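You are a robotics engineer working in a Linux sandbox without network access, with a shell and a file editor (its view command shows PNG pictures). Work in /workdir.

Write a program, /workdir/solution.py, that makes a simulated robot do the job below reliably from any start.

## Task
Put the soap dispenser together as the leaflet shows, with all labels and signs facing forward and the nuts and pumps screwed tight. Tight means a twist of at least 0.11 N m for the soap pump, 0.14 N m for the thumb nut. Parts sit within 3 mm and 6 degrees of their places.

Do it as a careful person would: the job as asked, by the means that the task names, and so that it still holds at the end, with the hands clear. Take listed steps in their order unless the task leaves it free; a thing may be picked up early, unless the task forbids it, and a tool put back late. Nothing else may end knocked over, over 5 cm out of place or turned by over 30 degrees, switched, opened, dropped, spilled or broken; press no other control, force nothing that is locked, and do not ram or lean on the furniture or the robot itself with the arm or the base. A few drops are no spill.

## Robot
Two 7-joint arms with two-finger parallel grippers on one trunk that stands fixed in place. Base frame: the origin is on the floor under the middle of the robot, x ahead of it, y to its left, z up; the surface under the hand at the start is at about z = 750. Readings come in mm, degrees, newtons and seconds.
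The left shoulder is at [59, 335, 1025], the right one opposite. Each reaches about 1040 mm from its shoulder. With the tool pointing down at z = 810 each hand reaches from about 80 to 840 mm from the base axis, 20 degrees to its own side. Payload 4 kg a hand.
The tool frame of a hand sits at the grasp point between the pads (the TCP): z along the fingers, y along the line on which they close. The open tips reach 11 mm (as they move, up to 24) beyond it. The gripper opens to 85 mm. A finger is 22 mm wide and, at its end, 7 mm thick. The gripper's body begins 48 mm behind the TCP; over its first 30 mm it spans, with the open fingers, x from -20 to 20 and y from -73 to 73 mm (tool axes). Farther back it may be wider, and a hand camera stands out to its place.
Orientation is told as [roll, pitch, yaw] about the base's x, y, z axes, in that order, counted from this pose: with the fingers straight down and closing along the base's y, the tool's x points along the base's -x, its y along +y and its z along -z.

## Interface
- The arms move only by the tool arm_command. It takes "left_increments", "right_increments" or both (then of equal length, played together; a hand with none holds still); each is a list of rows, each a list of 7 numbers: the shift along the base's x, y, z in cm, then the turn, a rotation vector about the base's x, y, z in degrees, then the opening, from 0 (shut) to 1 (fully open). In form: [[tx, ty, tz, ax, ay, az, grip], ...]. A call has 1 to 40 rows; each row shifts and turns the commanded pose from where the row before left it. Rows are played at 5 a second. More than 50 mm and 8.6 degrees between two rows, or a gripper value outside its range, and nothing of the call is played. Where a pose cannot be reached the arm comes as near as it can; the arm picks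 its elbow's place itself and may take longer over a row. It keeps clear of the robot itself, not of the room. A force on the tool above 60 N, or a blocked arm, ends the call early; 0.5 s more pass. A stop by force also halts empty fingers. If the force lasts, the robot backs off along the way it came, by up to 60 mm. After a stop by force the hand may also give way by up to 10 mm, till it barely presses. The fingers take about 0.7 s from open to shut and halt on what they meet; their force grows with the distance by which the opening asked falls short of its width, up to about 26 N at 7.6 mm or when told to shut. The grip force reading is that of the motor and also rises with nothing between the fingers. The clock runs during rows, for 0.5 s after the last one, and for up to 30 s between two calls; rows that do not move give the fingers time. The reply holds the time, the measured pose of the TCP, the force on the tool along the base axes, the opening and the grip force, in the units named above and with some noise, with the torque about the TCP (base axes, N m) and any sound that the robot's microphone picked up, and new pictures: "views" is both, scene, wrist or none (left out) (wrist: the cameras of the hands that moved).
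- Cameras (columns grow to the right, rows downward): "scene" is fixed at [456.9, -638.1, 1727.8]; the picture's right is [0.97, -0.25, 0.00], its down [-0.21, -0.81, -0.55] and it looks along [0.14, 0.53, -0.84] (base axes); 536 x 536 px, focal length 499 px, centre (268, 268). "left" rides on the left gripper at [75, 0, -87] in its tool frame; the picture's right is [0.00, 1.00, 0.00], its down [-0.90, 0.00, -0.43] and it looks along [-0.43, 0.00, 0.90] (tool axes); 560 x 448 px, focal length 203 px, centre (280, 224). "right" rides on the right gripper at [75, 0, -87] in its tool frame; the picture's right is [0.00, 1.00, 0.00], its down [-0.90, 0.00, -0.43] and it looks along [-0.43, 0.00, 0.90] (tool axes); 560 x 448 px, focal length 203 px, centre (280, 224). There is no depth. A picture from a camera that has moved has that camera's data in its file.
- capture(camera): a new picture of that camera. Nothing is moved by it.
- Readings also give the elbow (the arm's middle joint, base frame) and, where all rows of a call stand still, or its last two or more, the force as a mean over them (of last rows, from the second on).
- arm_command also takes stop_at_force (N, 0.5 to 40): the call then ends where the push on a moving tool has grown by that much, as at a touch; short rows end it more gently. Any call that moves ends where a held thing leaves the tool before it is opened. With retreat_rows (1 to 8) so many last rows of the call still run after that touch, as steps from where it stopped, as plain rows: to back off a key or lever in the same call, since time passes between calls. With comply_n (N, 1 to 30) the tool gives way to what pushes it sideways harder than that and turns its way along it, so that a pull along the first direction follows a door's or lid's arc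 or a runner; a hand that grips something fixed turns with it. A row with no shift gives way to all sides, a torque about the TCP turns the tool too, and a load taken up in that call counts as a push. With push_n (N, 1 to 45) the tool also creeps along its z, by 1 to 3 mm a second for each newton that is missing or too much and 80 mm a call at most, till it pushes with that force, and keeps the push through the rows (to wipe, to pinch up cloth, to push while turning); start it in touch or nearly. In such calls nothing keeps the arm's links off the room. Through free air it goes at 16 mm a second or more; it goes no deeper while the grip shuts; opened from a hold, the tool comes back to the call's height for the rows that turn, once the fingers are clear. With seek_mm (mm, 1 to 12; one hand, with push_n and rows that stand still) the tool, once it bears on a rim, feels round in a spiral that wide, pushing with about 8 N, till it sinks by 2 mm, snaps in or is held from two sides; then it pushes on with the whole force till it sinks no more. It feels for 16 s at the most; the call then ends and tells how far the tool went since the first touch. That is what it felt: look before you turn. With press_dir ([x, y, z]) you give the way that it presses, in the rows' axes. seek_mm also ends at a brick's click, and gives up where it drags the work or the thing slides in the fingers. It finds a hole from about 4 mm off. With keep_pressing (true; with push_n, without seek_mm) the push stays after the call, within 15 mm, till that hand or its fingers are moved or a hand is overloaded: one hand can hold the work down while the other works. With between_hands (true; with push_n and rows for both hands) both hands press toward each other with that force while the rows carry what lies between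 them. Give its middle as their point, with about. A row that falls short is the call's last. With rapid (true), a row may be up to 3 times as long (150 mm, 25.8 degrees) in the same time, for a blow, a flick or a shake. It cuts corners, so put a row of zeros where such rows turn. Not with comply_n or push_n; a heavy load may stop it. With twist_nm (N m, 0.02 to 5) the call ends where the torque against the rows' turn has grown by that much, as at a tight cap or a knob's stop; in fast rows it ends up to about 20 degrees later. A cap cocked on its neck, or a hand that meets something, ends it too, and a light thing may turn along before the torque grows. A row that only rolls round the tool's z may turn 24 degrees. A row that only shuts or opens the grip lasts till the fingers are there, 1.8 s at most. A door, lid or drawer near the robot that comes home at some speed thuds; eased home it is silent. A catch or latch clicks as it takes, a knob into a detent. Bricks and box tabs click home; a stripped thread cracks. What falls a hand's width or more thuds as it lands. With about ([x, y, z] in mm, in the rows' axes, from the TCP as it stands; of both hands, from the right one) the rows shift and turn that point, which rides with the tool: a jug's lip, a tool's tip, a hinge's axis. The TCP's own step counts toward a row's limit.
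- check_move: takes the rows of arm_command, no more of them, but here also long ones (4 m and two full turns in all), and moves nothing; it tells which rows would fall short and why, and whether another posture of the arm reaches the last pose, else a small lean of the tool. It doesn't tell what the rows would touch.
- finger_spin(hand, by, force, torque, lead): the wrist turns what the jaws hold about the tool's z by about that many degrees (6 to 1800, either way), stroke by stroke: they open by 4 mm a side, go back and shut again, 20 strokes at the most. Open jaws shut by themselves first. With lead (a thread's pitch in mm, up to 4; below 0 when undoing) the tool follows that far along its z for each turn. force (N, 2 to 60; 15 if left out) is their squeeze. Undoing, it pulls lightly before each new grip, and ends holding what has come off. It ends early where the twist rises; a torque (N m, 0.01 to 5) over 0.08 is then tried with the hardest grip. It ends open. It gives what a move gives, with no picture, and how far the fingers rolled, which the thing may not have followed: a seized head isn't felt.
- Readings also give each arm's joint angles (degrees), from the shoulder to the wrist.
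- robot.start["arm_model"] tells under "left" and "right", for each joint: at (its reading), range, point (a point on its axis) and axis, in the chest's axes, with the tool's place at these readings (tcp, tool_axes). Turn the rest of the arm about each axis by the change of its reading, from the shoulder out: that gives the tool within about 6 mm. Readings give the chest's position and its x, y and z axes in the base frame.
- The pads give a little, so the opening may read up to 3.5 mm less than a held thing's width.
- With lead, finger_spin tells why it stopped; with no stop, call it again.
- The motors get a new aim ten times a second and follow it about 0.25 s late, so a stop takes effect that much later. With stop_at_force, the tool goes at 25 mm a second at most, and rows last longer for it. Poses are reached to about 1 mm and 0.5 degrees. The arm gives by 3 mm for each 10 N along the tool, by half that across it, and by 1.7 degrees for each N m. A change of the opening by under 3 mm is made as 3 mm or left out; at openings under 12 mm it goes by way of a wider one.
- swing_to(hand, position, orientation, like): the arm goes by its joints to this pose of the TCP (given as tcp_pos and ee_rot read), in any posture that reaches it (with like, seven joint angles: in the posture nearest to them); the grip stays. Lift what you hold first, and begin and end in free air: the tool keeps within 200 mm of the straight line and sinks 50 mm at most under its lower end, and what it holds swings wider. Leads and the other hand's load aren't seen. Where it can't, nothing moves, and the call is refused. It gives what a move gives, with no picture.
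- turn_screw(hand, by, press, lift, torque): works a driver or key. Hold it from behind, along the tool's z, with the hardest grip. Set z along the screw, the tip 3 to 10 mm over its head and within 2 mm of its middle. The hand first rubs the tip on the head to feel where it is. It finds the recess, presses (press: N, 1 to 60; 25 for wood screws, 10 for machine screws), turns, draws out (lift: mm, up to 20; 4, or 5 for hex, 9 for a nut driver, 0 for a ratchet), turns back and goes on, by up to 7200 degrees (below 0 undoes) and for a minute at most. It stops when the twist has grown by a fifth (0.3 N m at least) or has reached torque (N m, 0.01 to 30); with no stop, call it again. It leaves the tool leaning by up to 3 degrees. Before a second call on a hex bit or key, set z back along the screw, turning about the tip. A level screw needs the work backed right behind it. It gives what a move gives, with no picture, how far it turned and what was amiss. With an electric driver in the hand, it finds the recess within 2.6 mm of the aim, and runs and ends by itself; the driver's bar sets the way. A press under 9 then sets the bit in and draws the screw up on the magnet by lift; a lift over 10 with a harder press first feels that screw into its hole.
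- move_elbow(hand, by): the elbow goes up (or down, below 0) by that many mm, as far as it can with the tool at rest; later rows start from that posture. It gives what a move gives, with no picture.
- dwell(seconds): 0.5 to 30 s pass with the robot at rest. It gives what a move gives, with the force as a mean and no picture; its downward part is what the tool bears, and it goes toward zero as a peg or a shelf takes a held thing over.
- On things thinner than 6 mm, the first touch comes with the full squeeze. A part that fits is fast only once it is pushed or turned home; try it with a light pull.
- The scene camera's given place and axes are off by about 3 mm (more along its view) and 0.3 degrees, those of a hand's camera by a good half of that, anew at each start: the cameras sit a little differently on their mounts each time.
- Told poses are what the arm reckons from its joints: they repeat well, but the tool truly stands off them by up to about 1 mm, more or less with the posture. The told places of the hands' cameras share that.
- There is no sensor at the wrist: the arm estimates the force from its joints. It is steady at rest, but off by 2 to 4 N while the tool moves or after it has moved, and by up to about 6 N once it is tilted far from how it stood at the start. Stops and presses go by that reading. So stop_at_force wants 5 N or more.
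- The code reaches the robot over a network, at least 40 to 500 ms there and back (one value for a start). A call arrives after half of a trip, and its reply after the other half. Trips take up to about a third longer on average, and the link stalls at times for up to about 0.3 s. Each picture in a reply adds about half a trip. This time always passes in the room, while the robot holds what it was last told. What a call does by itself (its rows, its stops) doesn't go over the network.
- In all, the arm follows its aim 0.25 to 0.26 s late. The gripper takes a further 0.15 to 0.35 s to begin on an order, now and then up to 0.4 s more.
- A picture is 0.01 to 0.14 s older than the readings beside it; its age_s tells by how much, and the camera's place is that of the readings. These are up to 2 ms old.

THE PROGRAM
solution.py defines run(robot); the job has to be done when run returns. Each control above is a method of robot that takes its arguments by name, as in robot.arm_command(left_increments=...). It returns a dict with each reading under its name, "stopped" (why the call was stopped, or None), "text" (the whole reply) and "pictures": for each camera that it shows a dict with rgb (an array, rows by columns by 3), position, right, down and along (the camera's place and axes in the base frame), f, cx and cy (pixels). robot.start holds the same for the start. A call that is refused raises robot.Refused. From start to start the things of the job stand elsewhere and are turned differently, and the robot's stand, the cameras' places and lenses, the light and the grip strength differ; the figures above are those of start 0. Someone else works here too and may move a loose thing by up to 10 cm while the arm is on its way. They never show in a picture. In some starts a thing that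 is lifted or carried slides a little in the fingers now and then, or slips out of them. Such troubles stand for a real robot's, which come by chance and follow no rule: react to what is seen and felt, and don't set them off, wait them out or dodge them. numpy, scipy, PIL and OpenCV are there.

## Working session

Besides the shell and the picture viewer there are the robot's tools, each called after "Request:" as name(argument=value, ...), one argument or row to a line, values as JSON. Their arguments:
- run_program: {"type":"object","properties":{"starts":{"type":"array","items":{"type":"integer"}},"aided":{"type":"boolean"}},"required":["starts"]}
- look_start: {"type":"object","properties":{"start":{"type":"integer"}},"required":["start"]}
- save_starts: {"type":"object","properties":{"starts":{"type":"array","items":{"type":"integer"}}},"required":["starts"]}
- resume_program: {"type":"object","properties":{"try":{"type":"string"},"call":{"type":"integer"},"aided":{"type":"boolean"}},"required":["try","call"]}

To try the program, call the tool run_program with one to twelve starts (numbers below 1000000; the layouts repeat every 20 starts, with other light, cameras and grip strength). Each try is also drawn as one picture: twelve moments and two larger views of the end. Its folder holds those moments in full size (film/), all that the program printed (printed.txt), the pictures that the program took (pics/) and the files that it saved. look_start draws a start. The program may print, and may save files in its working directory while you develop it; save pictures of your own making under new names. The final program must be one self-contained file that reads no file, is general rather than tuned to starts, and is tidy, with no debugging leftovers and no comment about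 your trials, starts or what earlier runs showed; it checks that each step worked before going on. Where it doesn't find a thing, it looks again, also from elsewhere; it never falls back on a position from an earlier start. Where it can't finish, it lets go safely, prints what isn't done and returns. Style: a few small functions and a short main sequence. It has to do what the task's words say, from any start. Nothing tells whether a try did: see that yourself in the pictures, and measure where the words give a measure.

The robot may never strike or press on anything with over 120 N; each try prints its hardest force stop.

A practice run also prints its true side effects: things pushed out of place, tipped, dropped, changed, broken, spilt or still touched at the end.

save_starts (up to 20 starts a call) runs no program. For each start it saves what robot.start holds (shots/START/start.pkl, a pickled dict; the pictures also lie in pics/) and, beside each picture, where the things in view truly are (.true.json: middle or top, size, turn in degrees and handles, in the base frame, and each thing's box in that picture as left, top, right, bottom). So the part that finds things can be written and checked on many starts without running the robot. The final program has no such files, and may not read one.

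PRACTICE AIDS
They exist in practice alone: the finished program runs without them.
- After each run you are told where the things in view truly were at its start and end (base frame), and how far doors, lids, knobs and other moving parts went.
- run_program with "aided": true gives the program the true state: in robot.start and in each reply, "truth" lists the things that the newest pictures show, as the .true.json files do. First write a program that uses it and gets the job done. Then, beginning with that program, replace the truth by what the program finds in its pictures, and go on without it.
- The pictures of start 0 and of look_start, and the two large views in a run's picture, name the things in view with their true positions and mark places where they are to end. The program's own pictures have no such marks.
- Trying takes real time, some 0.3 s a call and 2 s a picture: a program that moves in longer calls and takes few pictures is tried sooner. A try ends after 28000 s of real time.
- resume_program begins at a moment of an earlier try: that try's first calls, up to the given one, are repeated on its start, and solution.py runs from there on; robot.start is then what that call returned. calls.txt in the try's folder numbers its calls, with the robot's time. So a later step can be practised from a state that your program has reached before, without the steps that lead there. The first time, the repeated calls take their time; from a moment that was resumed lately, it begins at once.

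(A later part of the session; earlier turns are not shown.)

```bash
cd /workdir; ls; wc -l src/*; cat build.sh; cat src/a_geometry* src/b_shapes*
```

```text
build.sh
data
dev
pics
runs
shots
solution.py
src
start0
tmp
  154 src/a_geometry.py
   72 src/b_shapes.py
  139 src/c_sight.py
   79 src/d_find.py
  137 src/e_things.py
  142 src/f_arm.py
  206 src/g_bench.py
  134 src/h_job.py
 1063 total
#!/bin/bash
cd /workdir; cat src/[a-h]_*.py > solution.py
for f in "$@"; do cat dev/$f.py >> solution.py; done
python3 -m py_compile solution.py && rm -rf __pycache__; wc -l solution.py
"""Assembles the soap dispenser. Lengths are in mm, angles in degrees, poses are 4 x 4 matrices."""
from collections import namedtuple
from functools import cached_property, lru_cache, partial
from itertools import product

import cv2
import numpy as np
from numpy.linalg import inv, norm
from scipy.ndimage import gaussian_filter
from scipy.spatial.transform import Rotation

TABLE = 750
UP = np.array([0.0, 0.0, 1.0])


class Trouble(Exception):
    """A step did not work out."""


# ---------------------------------------------------------------- geometry

def frame(shift=(0, 0, 0), turn=(0, 0, 0)):
    pose = np.eye(4)
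    pose[:3, :3] = Rotation.from_rotvec(turn, degrees=True).as_matrix()
    pose[:3, 3] = shift
    return pose


def apply(pose, points):
    return np.asarray(points, float) @ pose[:3, :3].T + pose[:3, 3]


def moved(pose, shift=(0, 0, 0), turn=(0, 0, 0)):
    """The pose shifted, and turned about its own origin, in the base's axes."""
    return frame(pose[:3, 3] + shift, turn) @ frame(-pose[:3, 3]) @ pose


def between(start, end):
    """The shift and the turn that take one pose to another."""
    return end[:3, 3] - start[:3, 3], Rotation.from_matrix(end[:3, :3] @ start[:3, :3].T).as_rotvec(degrees=True)


def spin(angle):
    return frame(turn=(0, 0, angle))


def lifted(pose, height):
    return frame(height * UP) @ pose


def apart(one, other, point=(0, 0, 0)):
    """How far a point lies apart in two poses, and by what angle they differ."""
    return norm(apply(one, point) - apply(other, point)), norm(between(one, other)[1])


def unit(vectors):
    return vectors / np.maximum(norm(vectors, axis=-1, keepdims=True), 1e-9)


def wrap(angle):
    return (angle + 180) % 360 - 180


def steps(low, high, step):
    return np.linspace(low, high, int(abs(high - low) / step + 0.99) + 1)


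def grid(*axes):
    return np.stack(np.meshgrid(*axes, indexing="ij"), -1).reshape(-1, len(axes))


def shuffled(values):
    return np.random.default_rng(0).permutation(values)


class Shape:
    """Solids, which block sight and fingers, and the edges that show in a picture."""

    def __init__(self):
        self.boxes, self.rods = np.zeros((0, 6)), np.zeros((0, 5))
        self.edges, self.cloud = np.zeros((0, 10)), np.zeros((0, 3))

    def edge(self, points, along, fillet, outward):
        """A rounded edge is listed once for each side on which it can be the outline."""
        for radius in {fillet, -fillet}:
            columns = np.broadcast_arrays(points, along, outward)
            self.edges = np.r_[self.edges, np.column_stack([*columns, np.full(len(points), radius)])]

    def line(self, start, end, fillet=0, outward=(0, 0, 0)):
        span = np.subtract(end, start)
        count = int(norm(span) / 3) + 1
        self.edge(start + np.outer(np.arange(count) + 0.5, span / count), unit(span), fillet, outward)

    def ring(self, x, y, z, radius, fillet=0):
        angles = steps(0, 2 * np.pi, min(0.5, 2.5 / radius))[1:]
        out = np.c_[np.cos(angles), np.sin(angles), 0 * angles]
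        self.edge((x, y, z - fillet) + out * (radius - fillet), np.cross(UP, out), fillet, unit(out + UP) * (fillet > 0))

    def socket(self, x, y, low, high, half_x, half_y, chamfer):
        """Four walls round an opening with a lead-in."""
        for z, out in ((low, 0), (high - 1.5 * chamfer, 0), (high, chamfer), (high, 3.5), (low, 3.5)):
            for k, u, v in ((k, half_x + out, half_y + out) for k in (-1, 1)):
                self.line((x - u + 1, y + k * v, z), (x + u - 1, y + k * v, z))
                self.line((x + k * u, y - v + 1, z), (x + k * u, y + v - 1, z))
        for k in (-1, 1):
            self.box(x + k * (half_x + 2.3), y, low - 2, high, 1.2, half_y + 3.5, drawn=False)
            self.box(x, y + k * (half_y + 2.3), low - 2, high, half_x + 3.5, 1.2, drawn=False)

    def box(self, x, y, low, high, half_x, half_y, fillet=0, drawn=True):
        middle, half = np.array([x, y, (low + high) / 2]), np.array([half_x, half_y, (high - low) / 2])
        self.boxes = np.r_[self.boxes, [[*middle, *(half - 0.3 * fillet)]]]
        points = grid(*(steps(-h, h, 5) for h in half))
        self.cloud = np.r_[self.cloud, middle + points[(abs(points) > half - 0.01).any(1)]]
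        for axis, u, v in product(range(3 * drawn), (-1, 1), (-1, 1)):
            out, span = np.roll([0, u, v], axis), np.eye(3)[axis] * (half - fillet - 0.5)
            corner = middle + out * (half - fillet)
            self.line(corner - span, corner + span, fillet, unit(out) * (fillet > 0))

    def rod(self, x, y, low, high, radius, fillet=0, rims=True):
        self.rods = np.r_[self.rods, [[x, y, (low + high) / 2, radius - 0.3 * fillet, (high - low) / 2 - 0.3 * fillet]]]
        r, angle, z = grid(steps(radius, radius / 3, 5), steps(0, 6.2, min(1, 3 / radius)), steps(low, high, 4)).T
        self.cloud = np.r_[self.cloud, np.c_[x + r * np.cos(angle), y + r * np.sin(angle), z]]
        self.line((x, y, low + 0.5), (x, y, high - 0.5 - fillet), radius)
        if rims:
            self.ring(x, y, low, radius)
            self.ring(x, y, high, radius, fillet)

    def distance(self, points):
        """How far each point lies outside the solids; below zero inside them."""
        boxes = (abs(points[:, None] - self.boxes[:, :3]) - self.boxes[:, 3:]).max(2)
        sides = norm(points[:, None, :2] - self.rods[:, :2], axis=2) - self.rods[:, 3]
        return np.c_[boxes, np.maximum(sides, abs(points[:, 2:] - self.rods[:, 2]) - self.rods[:, 4])].min(1)

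    def outline(self, eye):
        """Points on the edges that face an eye, and the edges' directions there."""
        points, along, outward, radius = np.split(self.edges, [3, 6, 9], 1)
        normal = unit(np.cross(along, points - eye)) * np.sign(radius)
        points = points + normal * abs(radius)
        shown = (normal * outward).sum(1) >= 0.69 * norm(outward, axis=1)
        shown[shown] = ~self.hides(eye, points[shown], -0.3)
        return points[shown], along[shown]

    def hides(self, eye, points, margin):
        """Which points lie behind a solid, grown by the margin, as seen from an eye."""
        rays = (points - eye + 1e-6)[:, None]
        middle, half = (self.boxes[:, :3] - eye) / rays, (self.boxes[:, 3:] + margin) / abs(rays)
        enter, leave = (middle - half).max(2), (middle + half).min(2)
        hidden = ((enter < leave) & (enter < 1) & (leave > 0)).any(1)
        axis, flat = self.rods[:, :2] - eye[:2], (rays[..., :2] ** 2).sum(2)
        middle = rays[:, 0, :2] @ axis.T / flat
        half = np.sqrt(np.maximum(middle ** 2 - ((axis ** 2).sum(1) - (self.rods[:, 3] + margin) ** 2) / flat, 0))
        level, thick = (self.rods[:, 2] - eye[2]) / rays[..., 2], (self.rods[:, 4] + margin) / abs(rays[..., 2])
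        enter, leave = np.maximum(middle - half, level - thick), np.minimum(middle + half, level + thick)
        return hidden | ((enter < leave) & (enter < 1) & (leave > 0)).any(1)


# ---------------------------------------------------------------- the things (origin below, front along -y)

STAND, BOTTLE, PLATE, NUT, PUMP, SIGN, BOARD, RACK, REST, LEAFLET = (Shape() for _ in range(10))


def draw_things():
    STAND.box(0, 0, 0, 12, 144.3, 49.5, 1.3)
    BOTTLE.box(0, 0, 0, 105, 24, 24, 4)
    BOTTLE.rod(0, 0, 105, 135, 12)
    BOTTLE.ring(0, 0, 135, 9.8)
    PLATE.box(0, 0, 0, 8, 140, 22)
    NUT.rod(0, 0, 0, 13.4, 11.1, 2)
    PUMP.rod(0, 0, 0, 18, 16.2, 1.3)
    PUMP.rod(0, 0, 18, 28, 4.5, rims=False)
    PUMP.rod(0, 0, 28, 45.8, 12, 0.5)
    PUMP.box(0, -21.5, 38, 43.3, 3.8, 9.5)
    PUMP.rod(0, 0, -98, 0, 2.5)
    SIGN.box(0, 0, 0, 27.8, 25.8, 2)
    BOARD.box(0, 0, 0, 8, 114.3, 99.3, 1)
    RACK.box(0, 0, 0, 8, 109.3, 99.3, 1)
    RACK.box(0, 40, 110, 118, 105, 20)
    REST.box(0, 0, 0, 8, 129.3, 32, 1)
    for k in (-1, 0, 1):
        STAND.socket(70 * k, 16, 12, 34, 24.6, 24.6, 2)
        STAND.socket(70 * k, -35, 12, 20, 26.6, 2.6, 1.5)
        BOARD.socket(72 * k, -75, 8, 16, 26.6, 2.6, 1.5)
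        PLATE.ring(70 * k, 0, 8, 13.5)
    for k in (-1, 1):
        STAND.rod(125 * k, 16, 12, 118, 6)
        STAND.rod(125 * k, 16, 118, 135, 3)
        PLATE.ring(125 * k, 0, 8, 3.8)
        RACK.box(102.3 * k, 40, 8, 110, 2.7, 20)
        REST.box(100 * k, 0, 8, 20, 5, 30, drawn=False)
    for x in (-210, -101, 0, 101, 210):
        LEAFLET.line((x, -96.2, 5), (x, -27, 125))
    for z in (5, 125):
        LEAFLET.line((-210, 0.577 * z - 99, z), (210, 0.577 * z - 99, z))
    for z in range(0, 260, 20):
        LEAFLET.box(0, 0.577 * z - 81, z, z + 20, 209, 5, drawn=False)


draw_things()


def finger_tip(gap):
    """How far the finger tips reach beyond the tool's origin."""
    return np.sqrt(57.5 ** 2 - (gap / 2 - 5.7) ** 2) - 33


@lru_cache(maxsize=None)
def hand_shape(gap, whole=False):
    """The gripper with the edges of its pads; the whole one also has its camera and the wrist."""
    hand, tip = Shape(), finger_tip(gap)
    hand.box(0, 0, -112, -48, 22, 45, drawn=False)
    for k in (-1, 1):
        y = k * gap / 2
        hand.box(0, y + 3.7 * k, tip - 37.2, tip - 0.5, 10.5, 3.3, drawn=False)
        hand.box(0, y + 10.5 * k, tip - 46, tip - 7, 9, 4, drawn=False)
        hand.box(0, y + 17 * k, tip - 68, tip - 40, 15, 15, drawn=False)
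        hand.box(0, y / 2 + 33 * k, tip - 96, tip - 48, 21, gap / 8 + 22, drawn=False)
        hand.line((-7, y, tip + 0.1), (7, y, tip + 0.1))
        hand.line((11, y + 2 * k, tip - 37.5), (11, y + 5.5 * k, tip - 37.5))
        for x, out in ((-11, 0), (11, 1.45), (11, 6.5)):
            hand.line((x, y + out * k, tip - 32), (x, y + out * k, tip - 4))
    if whole:
        hand.rod(0, 0, -150, -97, 39)
        hand.rod(0, 0, -350, -150, 48)
        hand.box(24, 0, -120, -79, 80, 20, drawn=False)
        hand.box(55, 0, -165, -120, 30, 46, drawn=False)
    return hand
```

```bash
cd /workdir; cat src/c_sight* src/d_find*
```

```text
# ---------------------------------------------------------------- seeing

MOUNT = frame((75, 0, -87)) @ spin(90) @ frame(turn=(-25.45, 0, 0))
CORNER, CELLS = np.array([160, -620]), (200, 310)


class View:
    """One picture of a hand camera."""

    def __init__(self, arm, picture):
        self.arm, self.tool, self.fingers, self.load = arm, arm.tool, hand_shape(round(arm.gap, 1)), []
        self.focal, self.centre = picture["f"], np.array([picture["cx"], picture["cy"]]) - 0.5
        self.rgb = picture["rgb"].astype(np.float32) / 255
        self.light = cv2.GaussianBlur(self.rgb ** 2.2, (0, 0), 0.5)

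    @property
    def camera(self):
        return self.tool @ self.arm.mount

    @cached_property
    def clear(self):
        """The pixels that do not show the gripper."""
        rows, columns = self.rgb.shape[:2]
        rays = (grid(np.arange(2, rows, 4), np.arange(2, columns, 4))[:, ::-1] - self.centre) / self.focal
        hidden = self.fingers.hides(MOUNT[:3, 3], apply(MOUNT, 300 * np.c_[rays, np.ones(len(rays))]), 4)
        return cv2.resize(np.float32(~hidden).reshape(len(range(2, rows, 4)), -1), (columns, rows))

    @cached_property
    def hsv(self):
        """Hue, saturation and brightness, with the table taken as white."""
        return cv2.cvtColor(cv2.GaussianBlur(self.rgb, (0, 0), 0.6) / self.arm.white, cv2.COLOR_RGB2HSV)

    @lru_cache(maxsize=12)
    def tint(self, colour):
        """How well each pixel suits a colour, from 0 to 1."""
        low, high = np.float32(colour)
        return np.clip((np.minimum(self.hsv - low, high - self.hsv) / np.float32((4, 0.1, 0.1))).min(2) + 0.5, 0, 1)

    def from_above(self, image, z):
        """A map of the table, right for whatever lies at the given height."""
        lens = np.array([[self.focal, 0, self.centre[0]], [0, self.focal, self.centre[1]], [0, 0, 1]])
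        plane = np.array([[0, 2, CORNER[0] - 1], [2, 0, CORNER[1] - 1], [0, 0, z], [0, 0, 1]])
        return cv2.warpPerspective(image, lens @ inv(self.camera)[:3] @ plane, (2 * CELLS[1], 2 * CELLS[0]),
                                   flags=cv2.WARP_INVERSE_MAP | cv2.INTER_LINEAR)

    def pixels(self, points):
        local = apply(inv(self.camera), points)
        return self.centre + self.focal * local[..., :2] / np.maximum(local[..., 2:], 1)

    def sees(self, points, others, fingers=True):
        """Which points lie in the picture, clear of the fingers and of the other (shape, pose) pairs."""
        seen, eye = (abs(self.pixels(points) - self.centre) < self.centre - 4).all(1), self.camera[:3, 3]
        points = points + 2.5 * unit(eye - points)
        for shape, pose in [(self.fingers, self.tool)] * fingers + self.load + others:
            back = inv(pose)
            seen[seen] = ~shape.hides(apply(back, eye), apply(back, points[seen]), 0.8)
        return seen

    def probe(self, image, points, others):
        """The values of an image at those points that can be seen."""
        column, row = np.round(self.pixels(points[self.sees(points, others)])).astype(int).T
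        return image[row, column]

    def contour(self, shape, pose, others, fingers=True):
        """The visible edge points of a shape and the edges' directions, in the base frame."""
        points, along = shape.outline(apply(inv(pose), self.camera[:3, 3]))
        points, along = apply(pose, points), along @ pose[:3, :3].T
        seen = self.sees(points, others, fingers)
        return points[seen], along[seen]

    def match(self, points, along, reach):
        """For each edge point: how far off the picture's edge is (px), its weight, and px per mm of shift."""
        pixels = self.pixels(points)
        tangent = unit(self.pixels(points + 0.1 * along) - pixels)
        normal = tangent[:, ::-1] * (1, -1)
        offsets = np.arange(-reach - 1, reach + 1.1, 0.5)
        probes = pixels[:, None] + offsets[:, None] * normal[:, None]
        profile = sum(sample(self.light, probes + side * tangent[:, None], cv2.INTER_CUBIC) for side in (-1, 0, 1)) / 3
        slope = norm(profile[:, 2:] - profile[:, :-2], axis=2) / np.maximum(profile.mean((1, 2)), 0.004)[:, None] ** 0.77
        peaks = (slope[:, 1:-1] >= slope[:, 2:]) & (slope[:, 1:-1] >= slope[:, :-2])
        merit = peaks * np.minimum(slope[:, 1:-1], 0.45) * np.exp(-1.4 * (offsets[2:-2] / reach) ** 2)
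        best = merit.argmax(1)
        before, top, after = (slope[np.arange(len(best)), best + k] for k in range(3))
        miss = offsets[best + 2] + np.clip(0.25 * (before - after) / np.minimum(before - 2 * top + after, -1e-6), -0.5, 0.5)
        gain = np.stack([((self.pixels(points + 0.1 * axis) - pixels) * normal).sum(1) for axis in np.eye(3)], 1) * 10
        return miss, np.clip(top / 0.18 - 0.3, 0, 1) * (merit.max(1) > 0), gain


def sample(image, pixels, mode=cv2.INTER_LINEAR):
    return cv2.remap(image, pixels.astype(np.float32), None, mode)


def leverage(points, gain, pivot):
    """How the edge offsets change with a shift (mm) along and a turn (degrees) about the axes of a pivot."""
    return np.c_[gain @ pivot[:3, :3], np.radians(np.cross(points - pivot[:3, 3], gain) @ pivot[:3, :3])]


def solve(rows, miss, weight, reach, drift, sway):
    """One robust least-squares step, held back towards the first guess by its sway."""
    step = np.zeros(len(sway))
    for _ in range(5):
        weighted = rows.T * weight / (1 + (4 * (miss - rows @ step) / reach) ** 2)
        step = np.linalg.solve(weighted @ rows + np.diag(1 / np.square(sway)), weighted @ miss - drift / np.square(sway))
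    return step


def fit(shape, pose, views, others, pivot, sway):
    """Pulls a shape onto the pictures' edges. Returns the share of its edges that are met, and its pose."""
    drift = np.zeros(6)
    for reaches in (5, 4), (3, 2), (1.5, 1.5):
        contours, change = [(view, *view.contour(shape, pose, others)) for view in views], frame()
        for reach in reaches:
            found = [(apply(change, points), *view.match(apply(change, points), along, reach))
                     for view, points, along in contours if len(points) > 3]
            if not found:
                return 0, pose
            points, miss, weight, gain = map(np.concatenate, zip(*found))
            step = solve(leverage(points, gain, pivot), miss, weight, reach, drift, sway)
            motion = pivot @ frame(step[:3], step[3:]) @ inv(pivot)
            pose, change, drift = motion @ pose, motion @ change, drift + step
    return (weight * np.exp(-miss ** 2)).sum() / (len(miss) + 5), pose


def calibrate(arm, stand, views, others):
    """Finds how a camera sits on its hand, from its own finger pads and from the stand."""
    drift, sway = np.zeros(12), [2, 2, 2, 0.25, 0.25, 0.25, 9, 9, 2, 0.05, 0.05, 9]
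    for reach in (6, 5, 4, 3, 2, 2, 1.5, 1.5, 1.5):
        found = []
        for view, is_stand in product(views, (False, True)):
            body = (stand.shape, stand.pose, others) if is_stand else (view.fingers, view.tool, [])
            points, along = view.contour(*body, fingers=is_stand)
            miss, weight, gain = view.match(points, along, reach)
            found.append((np.c_[-leverage(points, gain, view.camera),
                                leverage(points, gain, stand.pose) * is_stand], miss, weight))
        step = solve(*map(np.concatenate, zip(*found)), reach, drift, sway)
        arm.mount = arm.mount @ frame(step[:3], step[3:6])
        stand.pose, drift = stand.pose @ frame(step[6:9], step[9:]), drift + step


# ---------------------------------------------------------------- finding

def evidence(views, colour, z):
    """A map in 4 mm cells of what the views agree on at one height: a colour, or else edges as complex squares."""
    total, count = 0, 0.7
    for view in views:
        layer = view.from_above(view.tint(colour) if colour else np.log(view.light[..., 1] + 0.01), z)
        if not colour:
            across, along = np.gradient(layer)
            layer = (across + 1j * along) ** 2 / (across ** 2 + along ** 2 + 0.004)
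        clear = cv2.erode(view.from_above(view.clear, z), np.ones((3, 3))) > 0.99
        total, count = total + clear * layer, count + np.float32(clear)
    return np.pad(gaussian_filter(total / count, 1.2 if colour else 1.6).reshape(CELLS[0], 2, -1, 2).mean((1, 3)), 64)


def template(thing, rest):
    """What a resting thing should show, as (point, colour, weight): its edges, its colour inside and none around."""
    points, along = thing.shape.outline(apply(inv(rest), (0, -50, 500)))
    points, heading = apply(rest, points), along @ rest[:3, :3].T @ (1, -1j, 0)
    spread = shuffled(np.unique(np.c_[points // 5, abs(heading.real) > 0.7], axis=0, return_index=True)[1])
    chosen = np.r_[spread[abs(heading[spread].real) > 0.7][:80], spread[abs(heading[spread].imag) > 0.45][:60]]
    terms = [(points[k], None, -(heading[k] / abs(heading[k])) ** 2 / len(chosen)) for k in chosen]
    if thing.colour:
        for points, weight in (thing.core, 1), (thing.halo, -1.15):
            points = [point for point in apply(rest, points) if point[2] > 0]
            terms += [(point, thing.colour, weight / len(points)) for point in points]
    return terms


def sweep(thing, rest, yaws, views):
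    """Tries a resting thing all over the table and yields its likeliest poses."""
    scores, layer = np.zeros((len(yaws), *CELLS), np.float32), lru_cache(None)(partial(evidence, views))
    for point, colour, weight in template(thing, rest):
        for score, turn in zip(scores, np.exp(1j * np.radians(yaws))):
            cell = complex(*point[:2]) * turn / 4 + 64 + 64j
            window = layer(colour, TABLE + round(point[2] / 6) * 6)[round(cell.real):, round(cell.imag):]
            score += (window[:CELLS[0], :CELLS[1]] * (weight if colour else complex(weight / turn ** 2))).real
    for _ in range(thing.tries):
        k, i, j = np.unravel_index(scores.argmax(), scores.shape)
        yield frame((*(CORNER + (4 * i, 4 * j)), TABLE)) @ spin(yaws[k]) @ rest
        scores[abs(wrap(np.array(yaws) - yaws[k])) < 25, max(i - 4, 0):i + 5, max(j - 4, 0):j + 5] = -np.inf


def contrast(part, pose, views, others):
    """How much more of its colour shows on a part than on the bare table around it."""
    inside, outside, core = [[0]], [[0] * 20], apply(pose, part.core)
    for view in views:
        eye = view.camera[:3, 3]
        rays = apply(pose, part.halo) - eye
        behind = eye + rays * (TABLE - eye[2]) / np.minimum(rays[:, 2:], -1)
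        inside.append(view.probe(view.tint(part.colour), core, others))
        outside.append(view.probe(view.tint(part.colour), behind, [*others, (part.shape, pose)]))
    return np.concatenate(inside).mean() - np.concatenate(outside).mean()


def judge(thing, guess, views, others):
    """Fits a thing near a guess, tilted only if that suits clearly better. Returns the quality and the pose."""
    pivot = frame(apply(guess, thing.middle))
    share, pose = fit(thing.shape, guess, views, others, pivot, (6, 6, 2 if thing.loose else 0.3, 0.01, 0.01, 6))
    if thing.loose:
        more, tilted = fit(thing.shape, pose, views, others, pivot, (3, 3, 2, 9, 9, 6))
        share, pose = (more, tilted) if more > share + 0.07 else (share, pose)
        core = apply(pose, thing.core)
        share *= all((shape.distance(apply(inv(at), core)) < 0).mean() < 0.25 for shape, at in others)
    return share * (np.clip(contrast(thing, pose, views, others) / 0.6, 0, 1) if thing.colour else 1), pose


def marking(part, pose, views, others):
    """From -1 to 1, whether a part's label, text or hole shows where it should; 0 if that side is out of sight."""
    votes, weights, others = [0], [0.3], [*others, (part.shape, pose)]
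    for view in views:
        sight = apply(inv(pose), view.camera[:3, 3]) - part.mark.mean(0)
        mark, plain = (view.probe(view.rgb, apply(pose, points), others).min(1) for points in (part.mark, part.plain))
        if min(len(mark), len(plain)) > 3:
            votes.append(np.clip(np.log((mark.mean() + 0.02) / (np.median(plain) + 0.02)) / part.boldness - 1, -1, 1))
            weights.append(max(sight @ part.facing / norm(sight) - 0.2, 0) * (300 / norm(sight)) ** 2)
    return np.average(votes, weights=weights)
```

```bash
cd /workdir; cat src/e_things* src/f_arm*
```

```text
# ---------------------------------------------------------------- the parts

GREEN = ((88, 0.22, 0.15), (168, 2, 9))
ORANGE = ((12, 0.47, 0.3), (35, 2, 9))
PURPLE = ((252, 0.2, 0.15), (340, 2, 9))
GOLD = ((36, 0.44, 0.2), (62, 2, 9))
BLACK = ((-9, -1, -1), (369, 0.35, 0.6))

Grip = namedtuple("Grip", "pose width opening cost")


class Target(namedtuple("Target", "base place cost")):
    @property
    def pose(self):
        return self.base.pose @ self.place


def grips(middle, depth, width, slack, yaws, tilts=(0,), cost=0):
    """Poses of the tool on a part, its finger tips reaching by a depth beyond a middle point."""
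    return [Grip(frame(middle) @ spin(yaw) @ frame(turn=(0, 180 + tilt, 0)) @ frame((0, 0, depth - finger_tip(width))),
                 width, width + slack, cost + abs(tilt) / 20) for yaw in yaws for tilt in tilts]


def slants(*angles):
    return [*angles, *(-angle for angle in angles)]


class Thing:
    """Something on the table. It may ride on a base, and then moves with it."""
    loose, middle, tries, rests = False, (0, 0, 0), 2, [(frame(), range(0, 360, 3))]

    def __init__(self, name, shape, colour=None):
        self.name, self.shape, self.colour, self.pose, self.base = name, shape, colour, None, None

    def expected(self):
        return [] if self.pose is None else [self.pose]


class Part(Thing):
    """A part: its place on the stand, how deep it slides in, and how high it rests there until it is screwed down."""
    loose, tries, label, turns, thread, holders = True, 4, (0, 0), [0], 0, []
    mark, plain, facing, boldness = np.zeros((1, 3)), np.zeros((1, 3)), (0, 0, 1), 1
    play, sidestep = (2, 0.3, 1, 0.5, 3, 0.5), 0

    def __init__(self, name, colour, stand, place, store):
        super().__init__(name, self.shape, colour)
        self.stand, self.place, self.store, self.origin, self.tight = stand, frame(place), store, None, False
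        points = shuffled(grid(*map(steps, self.shape.cloud.min(0) - 12, self.shape.cloud.max(0) + 12, [2] * 3)))
        distance, bare = self.shape.distance(points), (points[:, 2] < self.label[0]) | (points[:, 2] > self.label[1])
        self.core, self.halo = points[bare & (distance < -0.5)][:60], points[abs(distance - 9) < 3][:90]

    def expected(self):
        holders = [self.store.pose @ holder for holder in self.holders if self.store.pose is not None]
        own = [self.stand.pose @ lifted(self.place, z) for z in {0, self.thread} if self.origin is not None]
        return super().expected() or holders + own

    def lookalikes(self, pose):
        """The poses that are easily mistaken for one another."""
        return [pose]

    def spots(self):
        """Where the part can be put down on its store in order to be taken anew."""
        return [holder @ spin(turn) for holder in self.holders for turn in (0, 180)]

    def targets(self):
        places = [Target(self.stand, lifted(self.place, self.thread) @ spin(turn), 0) for turn in self.turns]
        return places + [Target(self.store, spot, 20) for spot in self.spots()
                         if self.store.pose is not None and max(apart(self.store.pose @ spot, self.pose)) > 15]


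class Bottle(Part):
    shape, middle, depth, label = BOTTLE, (0, 0, 67), 22, (36, 96)
    rests = [(frame((0, 0, 4)), range(0, 90, 10)), (frame((0, 52, 27), (90, 0, 0)), range(0, 360, 10))]
    grips = (grips((0, 0, 120), 11, 24, 16, range(0, 360, 15))
             + grips((0, 0, 82), 12, 48, 12, range(0, 360, 90), slants(30, 45, 60, 75, 90), 2))
    mark, plain = (grid(steps(-15, 15, 5), [-24], zs) for zs in ((50, 58, 66, 74, 82), (30, 34, 97)))
    facing, boldness, play = (0, -1, 0), 0.25, (2, 0.3, 1, 0.5, 3, 3)

    def lookalikes(self, pose):
        return [pose @ spin(angle) for angle in range(0, 360, 90)]

    def spots(self):
        return [frame((x, y, 8)) @ spin(yaw) for x, y, yaw in product((-75, 0, 75), (-25, 55), range(0, 360, 45))]


class Plate(Part):
    shape, middle, depth, turns = PLATE, (0, 0, 4), 29, [0, 180]
    sidestep = 95
    rests = [(frame((0, 0, z)), range(0, 180, 3)) for z in (20, 3)]
    grips = grips((0, 0, 4), 5, 44, 14, (0, 180))


class Nut(Part):
    shape, middle, depth, turns = NUT, (0, 0, 7), 1, range(0, 360, 45)
    thread, lead, strokes, sweep, pace, overhang = 7, 1.2, 13, 230, 23, 0
    tries, rests = 6, [(frame((0, 0, 4)), [0])]
    grips = (grips((0, 0, 7), 4.5, 22, 12, range(0, 360, 15))
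             + grips((0, 0, 8), 1, 22, 12, range(0, 360, 15), slants(15, 30))
             + grips((0, 0, 9), 0, 22, 12, range(0, 360, 15), slants(45, 60)))
    mark, plain = grid((-1, 0, 1), (-1, 0, 1), [0]), grid((-5, 5), (-5, -3, 3, 5), [0])
    facing, boldness = (0, 0, -1), -0.2

    def lookalikes(self, pose):
        turns = [frame(), frame(turn=(180, 0, 0))] + [spin(yaw) @ frame(turn=(86, 0, 0)) for yaw in range(0, 360, 30)]
        return [pose] + [frame(apply(pose, self.middle)) @ turn @ frame(np.negative(self.middle)) for turn in turns]

    def spots(self):
        return [frame((x, -65, 8)) @ spin(yaw) for x, yaw in product((-70, 0, 70), self.turns)]

    def targets(self):
        return [target for target in super().targets() if target.cost or self.pose[2, 2] > 0.98]


class Pump(Part):
    shape, middle, depth, holders = PUMP, (0, 0, 20), 101, [frame((x, 40, 118)) for x in (-70, 0, 70)]
    thread, lead, strokes, sweep, pace, overhang = 6, 3, 7, 180, 15, 55
    rests = [(frame((0, 0, 16), (0, 98 * k, 0)), range(0, 360, 10)) for k in (-1, 1)]
    grips = (grips((0, 0, 9), 7, 32, 14, (90, 270))
             + grips((0, 0, 9), 7, 32, 14, (60, 75, 105, 120, 240, 255, 285, 300), cost=1)
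             + grips((0, 0, 10), 3, 32, 14, range(0, 360, 15), slants(30, 45, 60), 2))
    play = (2, 0.3, 1, 0.5, 3, 3)

    def lookalikes(self, pose):
        return [pose @ spin(angle) for angle in range(0, 360, 20)]


class Sign(Part):
    shape, middle, depth, holders = SIGN, (0, 0, 14), 8, [frame((x, -75, 8)) for x in (-72, 0, 72)]
    rests = [(frame((0, 14, 5), (90, 0, 0)), range(0, 180, 10))]
    grips = grips((0, 0, 18), 4, 52, 6, (90, 270), [0, *slants(20, 25, 30, 45, 60)])
    mark, plain = (grid(steps(-16, 16, 2), [-2], zs) for zs in ((12, 14, 16), (25,)))
    facing, boldness = (0, -1, 0), 0.2

    def lookalikes(self, pose):
        return [pose, pose @ spin(180)]


# ---------------------------------------------------------------- moving

SAFE = 950
DOWN = frame(turn=(0, 180, 0))
STILL = np.zeros(6)


def upright(position, yaw):
    return frame(position) @ spin(yaw) @ DOWN


def attitude(tool):
    """A tool's pose as six numbers: its position, how it leans, and its yaw."""
    axis = np.cross(-UP, tool[:3, 2])
    lean = unit(axis) * np.degrees(np.arctan2(norm(axis), -tool[2, 2]))
    level = frame(turn=-lean) @ tool
    return np.r_[tool[:3, 3], lean[:2], np.degrees(np.arctan2(-level[0, 1], level[1, 1]))]


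class Arm:
    """One arm with its camera, and the part that it holds."""

    def __init__(self, robot, side):
        self.robot, self.side, self.sign = robot, side, 1 if side == "left" else -1
        self.shoulder, self.mount, self.white = np.array([59, 335 * self.sign, 1025]), MOUNT, None
        self.aim, self.opening, self.part, self.hold, self.width = frame(), 85, None, None, 0
        self.read(robot.start)

    def read(self, reply):
        position, angles, self.gap, joints = (
            reply[f"{self.side}_{name}"] for name in ("tcp_pos", "ee_rot", "finger_gap", "joint angles"))
        self.tool = frame(position, Rotation.from_euler("xyz", angles, degrees=True).as_rotvec(degrees=True)) @ DOWN
        self.reply, self.roll = reply, -self.sign * joints[6]
        if reply.get("stopped") or max(apart(self.aim, self.tool)) > 2:
            self.aim = self.tool
        if self.part:
            self.part.pose = self.tool @ self.hold
        if self.part and self.gap < self.width - 5:
            self.part.pose, self.part = None, None
            raise Trouble("it slipped out of the fingers")
        return reply.get("stopped")

    def posture(self, tool):
        """About how the wrist would be rolled and bent at a pose, and how far from the shoulder it would be."""
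        wrist = apply(tool, (0, 0, -310)) - self.shoulder
        stretch, ahead = norm(wrist), unit(wrist)
        along, above = (421 ** 2 - 314 ** 2 + stretch ** 2) / (2 * stretch), unit(UP - ahead * ahead[2])
        outward = 0.99 * above + 0.14 * self.sign * unit(np.array([-ahead[1], ahead[0], 0]))
        forearm = unit(wrist - along * ahead - np.sqrt(max(421 ** 2 - along ** 2, 0)) * outward) @ tool[:3, :3]
        return np.degrees(np.arctan2(forearm[1], forearm[0])), np.degrees(np.arccos(forearm[2])), stretch

    def strain(self, tool):
        """How awkward a pose is for the arm; endless if it is out of reach."""
        roll, bend, stretch = self.posture(tool)
        if abs(roll) < 160 and 25 < bend < 108 and 275 < stretch < 712 and tool[1, 3] * self.sign > -290:
            return (roll / 150) ** 4 + ((stretch - 490) / 200) ** 2
        return np.inf

    def rolled(self, position, roll):
        """The upright pose at which the wrist has a given roll."""
        return upright(position, roll - self.posture(upright(position, 0))[0])

    def lowest(self, tool):
        """The lowest point of the hand and of what it holds."""
        points = hand_shape(round(self.gap), True).cloud
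        points = apply(tool, np.r_[points, apply(self.hold, self.part.shape.cloud)] if self.part else points)
        return points[points[:, 2] < points[:, 2].min() + 1].mean(0)

    def aloft(self, tool, height=SAFE):
        return lifted(tool, max(height - self.lowest(tool)[2], 0))

    def eased(self, tool):
        """A pose that is too far off is leant towards the shoulder, about its lowest point."""
        pivot = self.lowest(tool)
        while self.posture(tool)[2] > 714 and tool[2, 2] < -0.3:
            axis = unit(np.cross(apply(tool, (0, 0, -310)) - pivot, self.shoulder - pivot))
            tool = frame(pivot, 0.5 * axis) @ frame(-pivot) @ tool
        return tool

    def play(self, rows, **options):
        """Plays rows of shifts and turns, and tells why they were stopped, if they were."""
        for batch in (rows[first:first + 40] for first in range(0, len(rows), 40)):
            for row in batch:
                self.aim = moved(self.aim, row[:3], row[3:])
            batch = [np.r_[row[:3] / 10, row[3:], self.opening / 85].tolist() for row in batch]
            if stopped := self.read(self.robot.arm_command(**{f"{self.side}_increments": batch}, **options)):
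                return stopped

    def follow(self, poses, pace=48, **options):
        """Moves through poses and tells whether a touch ended that early."""
        rows, at = [], self.aim
        for pose in map(self.eased, poses):
            shift, turn = between(at, pose)
            count = int(max(norm(shift) / pace, norm(turn) / 8.4)) + 1
            rows, at = rows + [np.r_[shift, turn] / count] * count, pose
        blocked = bool(self.play(rows + [STILL], **options)) or max(apart(self.tool, at)) > 5
        if blocked and not options:
            raise Trouble("the arm fell short")
        return blocked

    def lower(self, tool, pace=5):
        """Goes to a pose from straight above, and tells whether it touched something first."""
        heights = steps(max(self.tool[2, 3] - tool[2, 3], 0), 0, 25)
        return self.follow([lifted(tool, z) for z in heights], pace, stop_at_force=8)

    def rise(self, height=SAFE):
        if (rest := height - self.lowest(self.tool)[2]) > 5:
            self.follow([lifted(self.aim, z) for z in steps(0, rest, 45)[1:]])

    def travel(self, goal):
        """Goes up, and over everything to above a pose, turning the way round that the wrist allows."""
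        self.rise()
        if abs(wrap(self.roll - self.posture(self.tool)[0])) > 25:
            self.unwind()
        start, change = attitude(self.tool), attitude(self.aloft(goal)) - attitude(self.tool)

        def route(turn):
            span = np.r_[change[:5], turn]
            ways = start + np.outer(steps(0, 1, 1 / max(norm(span[:3]) / 45, norm(span[3:]) / 8, 1)), span)
            return [self.aloft(frame(way[:3], (*way[3:5], 0)) @ spin(way[5]) @ DOWN) for way in ways]

        rolls = np.unwrap([self.roll, *(self.posture(tool)[0] for tool in route(wrap(change[5])))], period=360)
        self.follow(route(wrap(change[5]) - 360 * round(rolls[-1] / 360))[1:])

    def unwind(self):
        """Swings into the usual posture, with the elbow up."""
        self.rise(SAFE + 60)
        angles = Rotation.from_matrix((self.tool @ DOWN)[:3, :3]).as_euler("xyz", degrees=True)
        like = [0, 20, 0, 80, 0, 80, -self.sign * float(self.posture(self.tool)[0])]
        self.read(self.robot.swing_to(hand=self.side, position=self.tool[:3, 3].tolist(), orientation=angles.tolist(), like=like))

    def park(self):
        spot = upright((430, 510 * self.sign, 1110), 180)
        if apart(self.tool, spot)[0] > 10:
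            self.travel(spot)
            self.unwind()

    def set_fingers(self, opening):
        self.opening = opening
        self.play([STILL] * 2)
```

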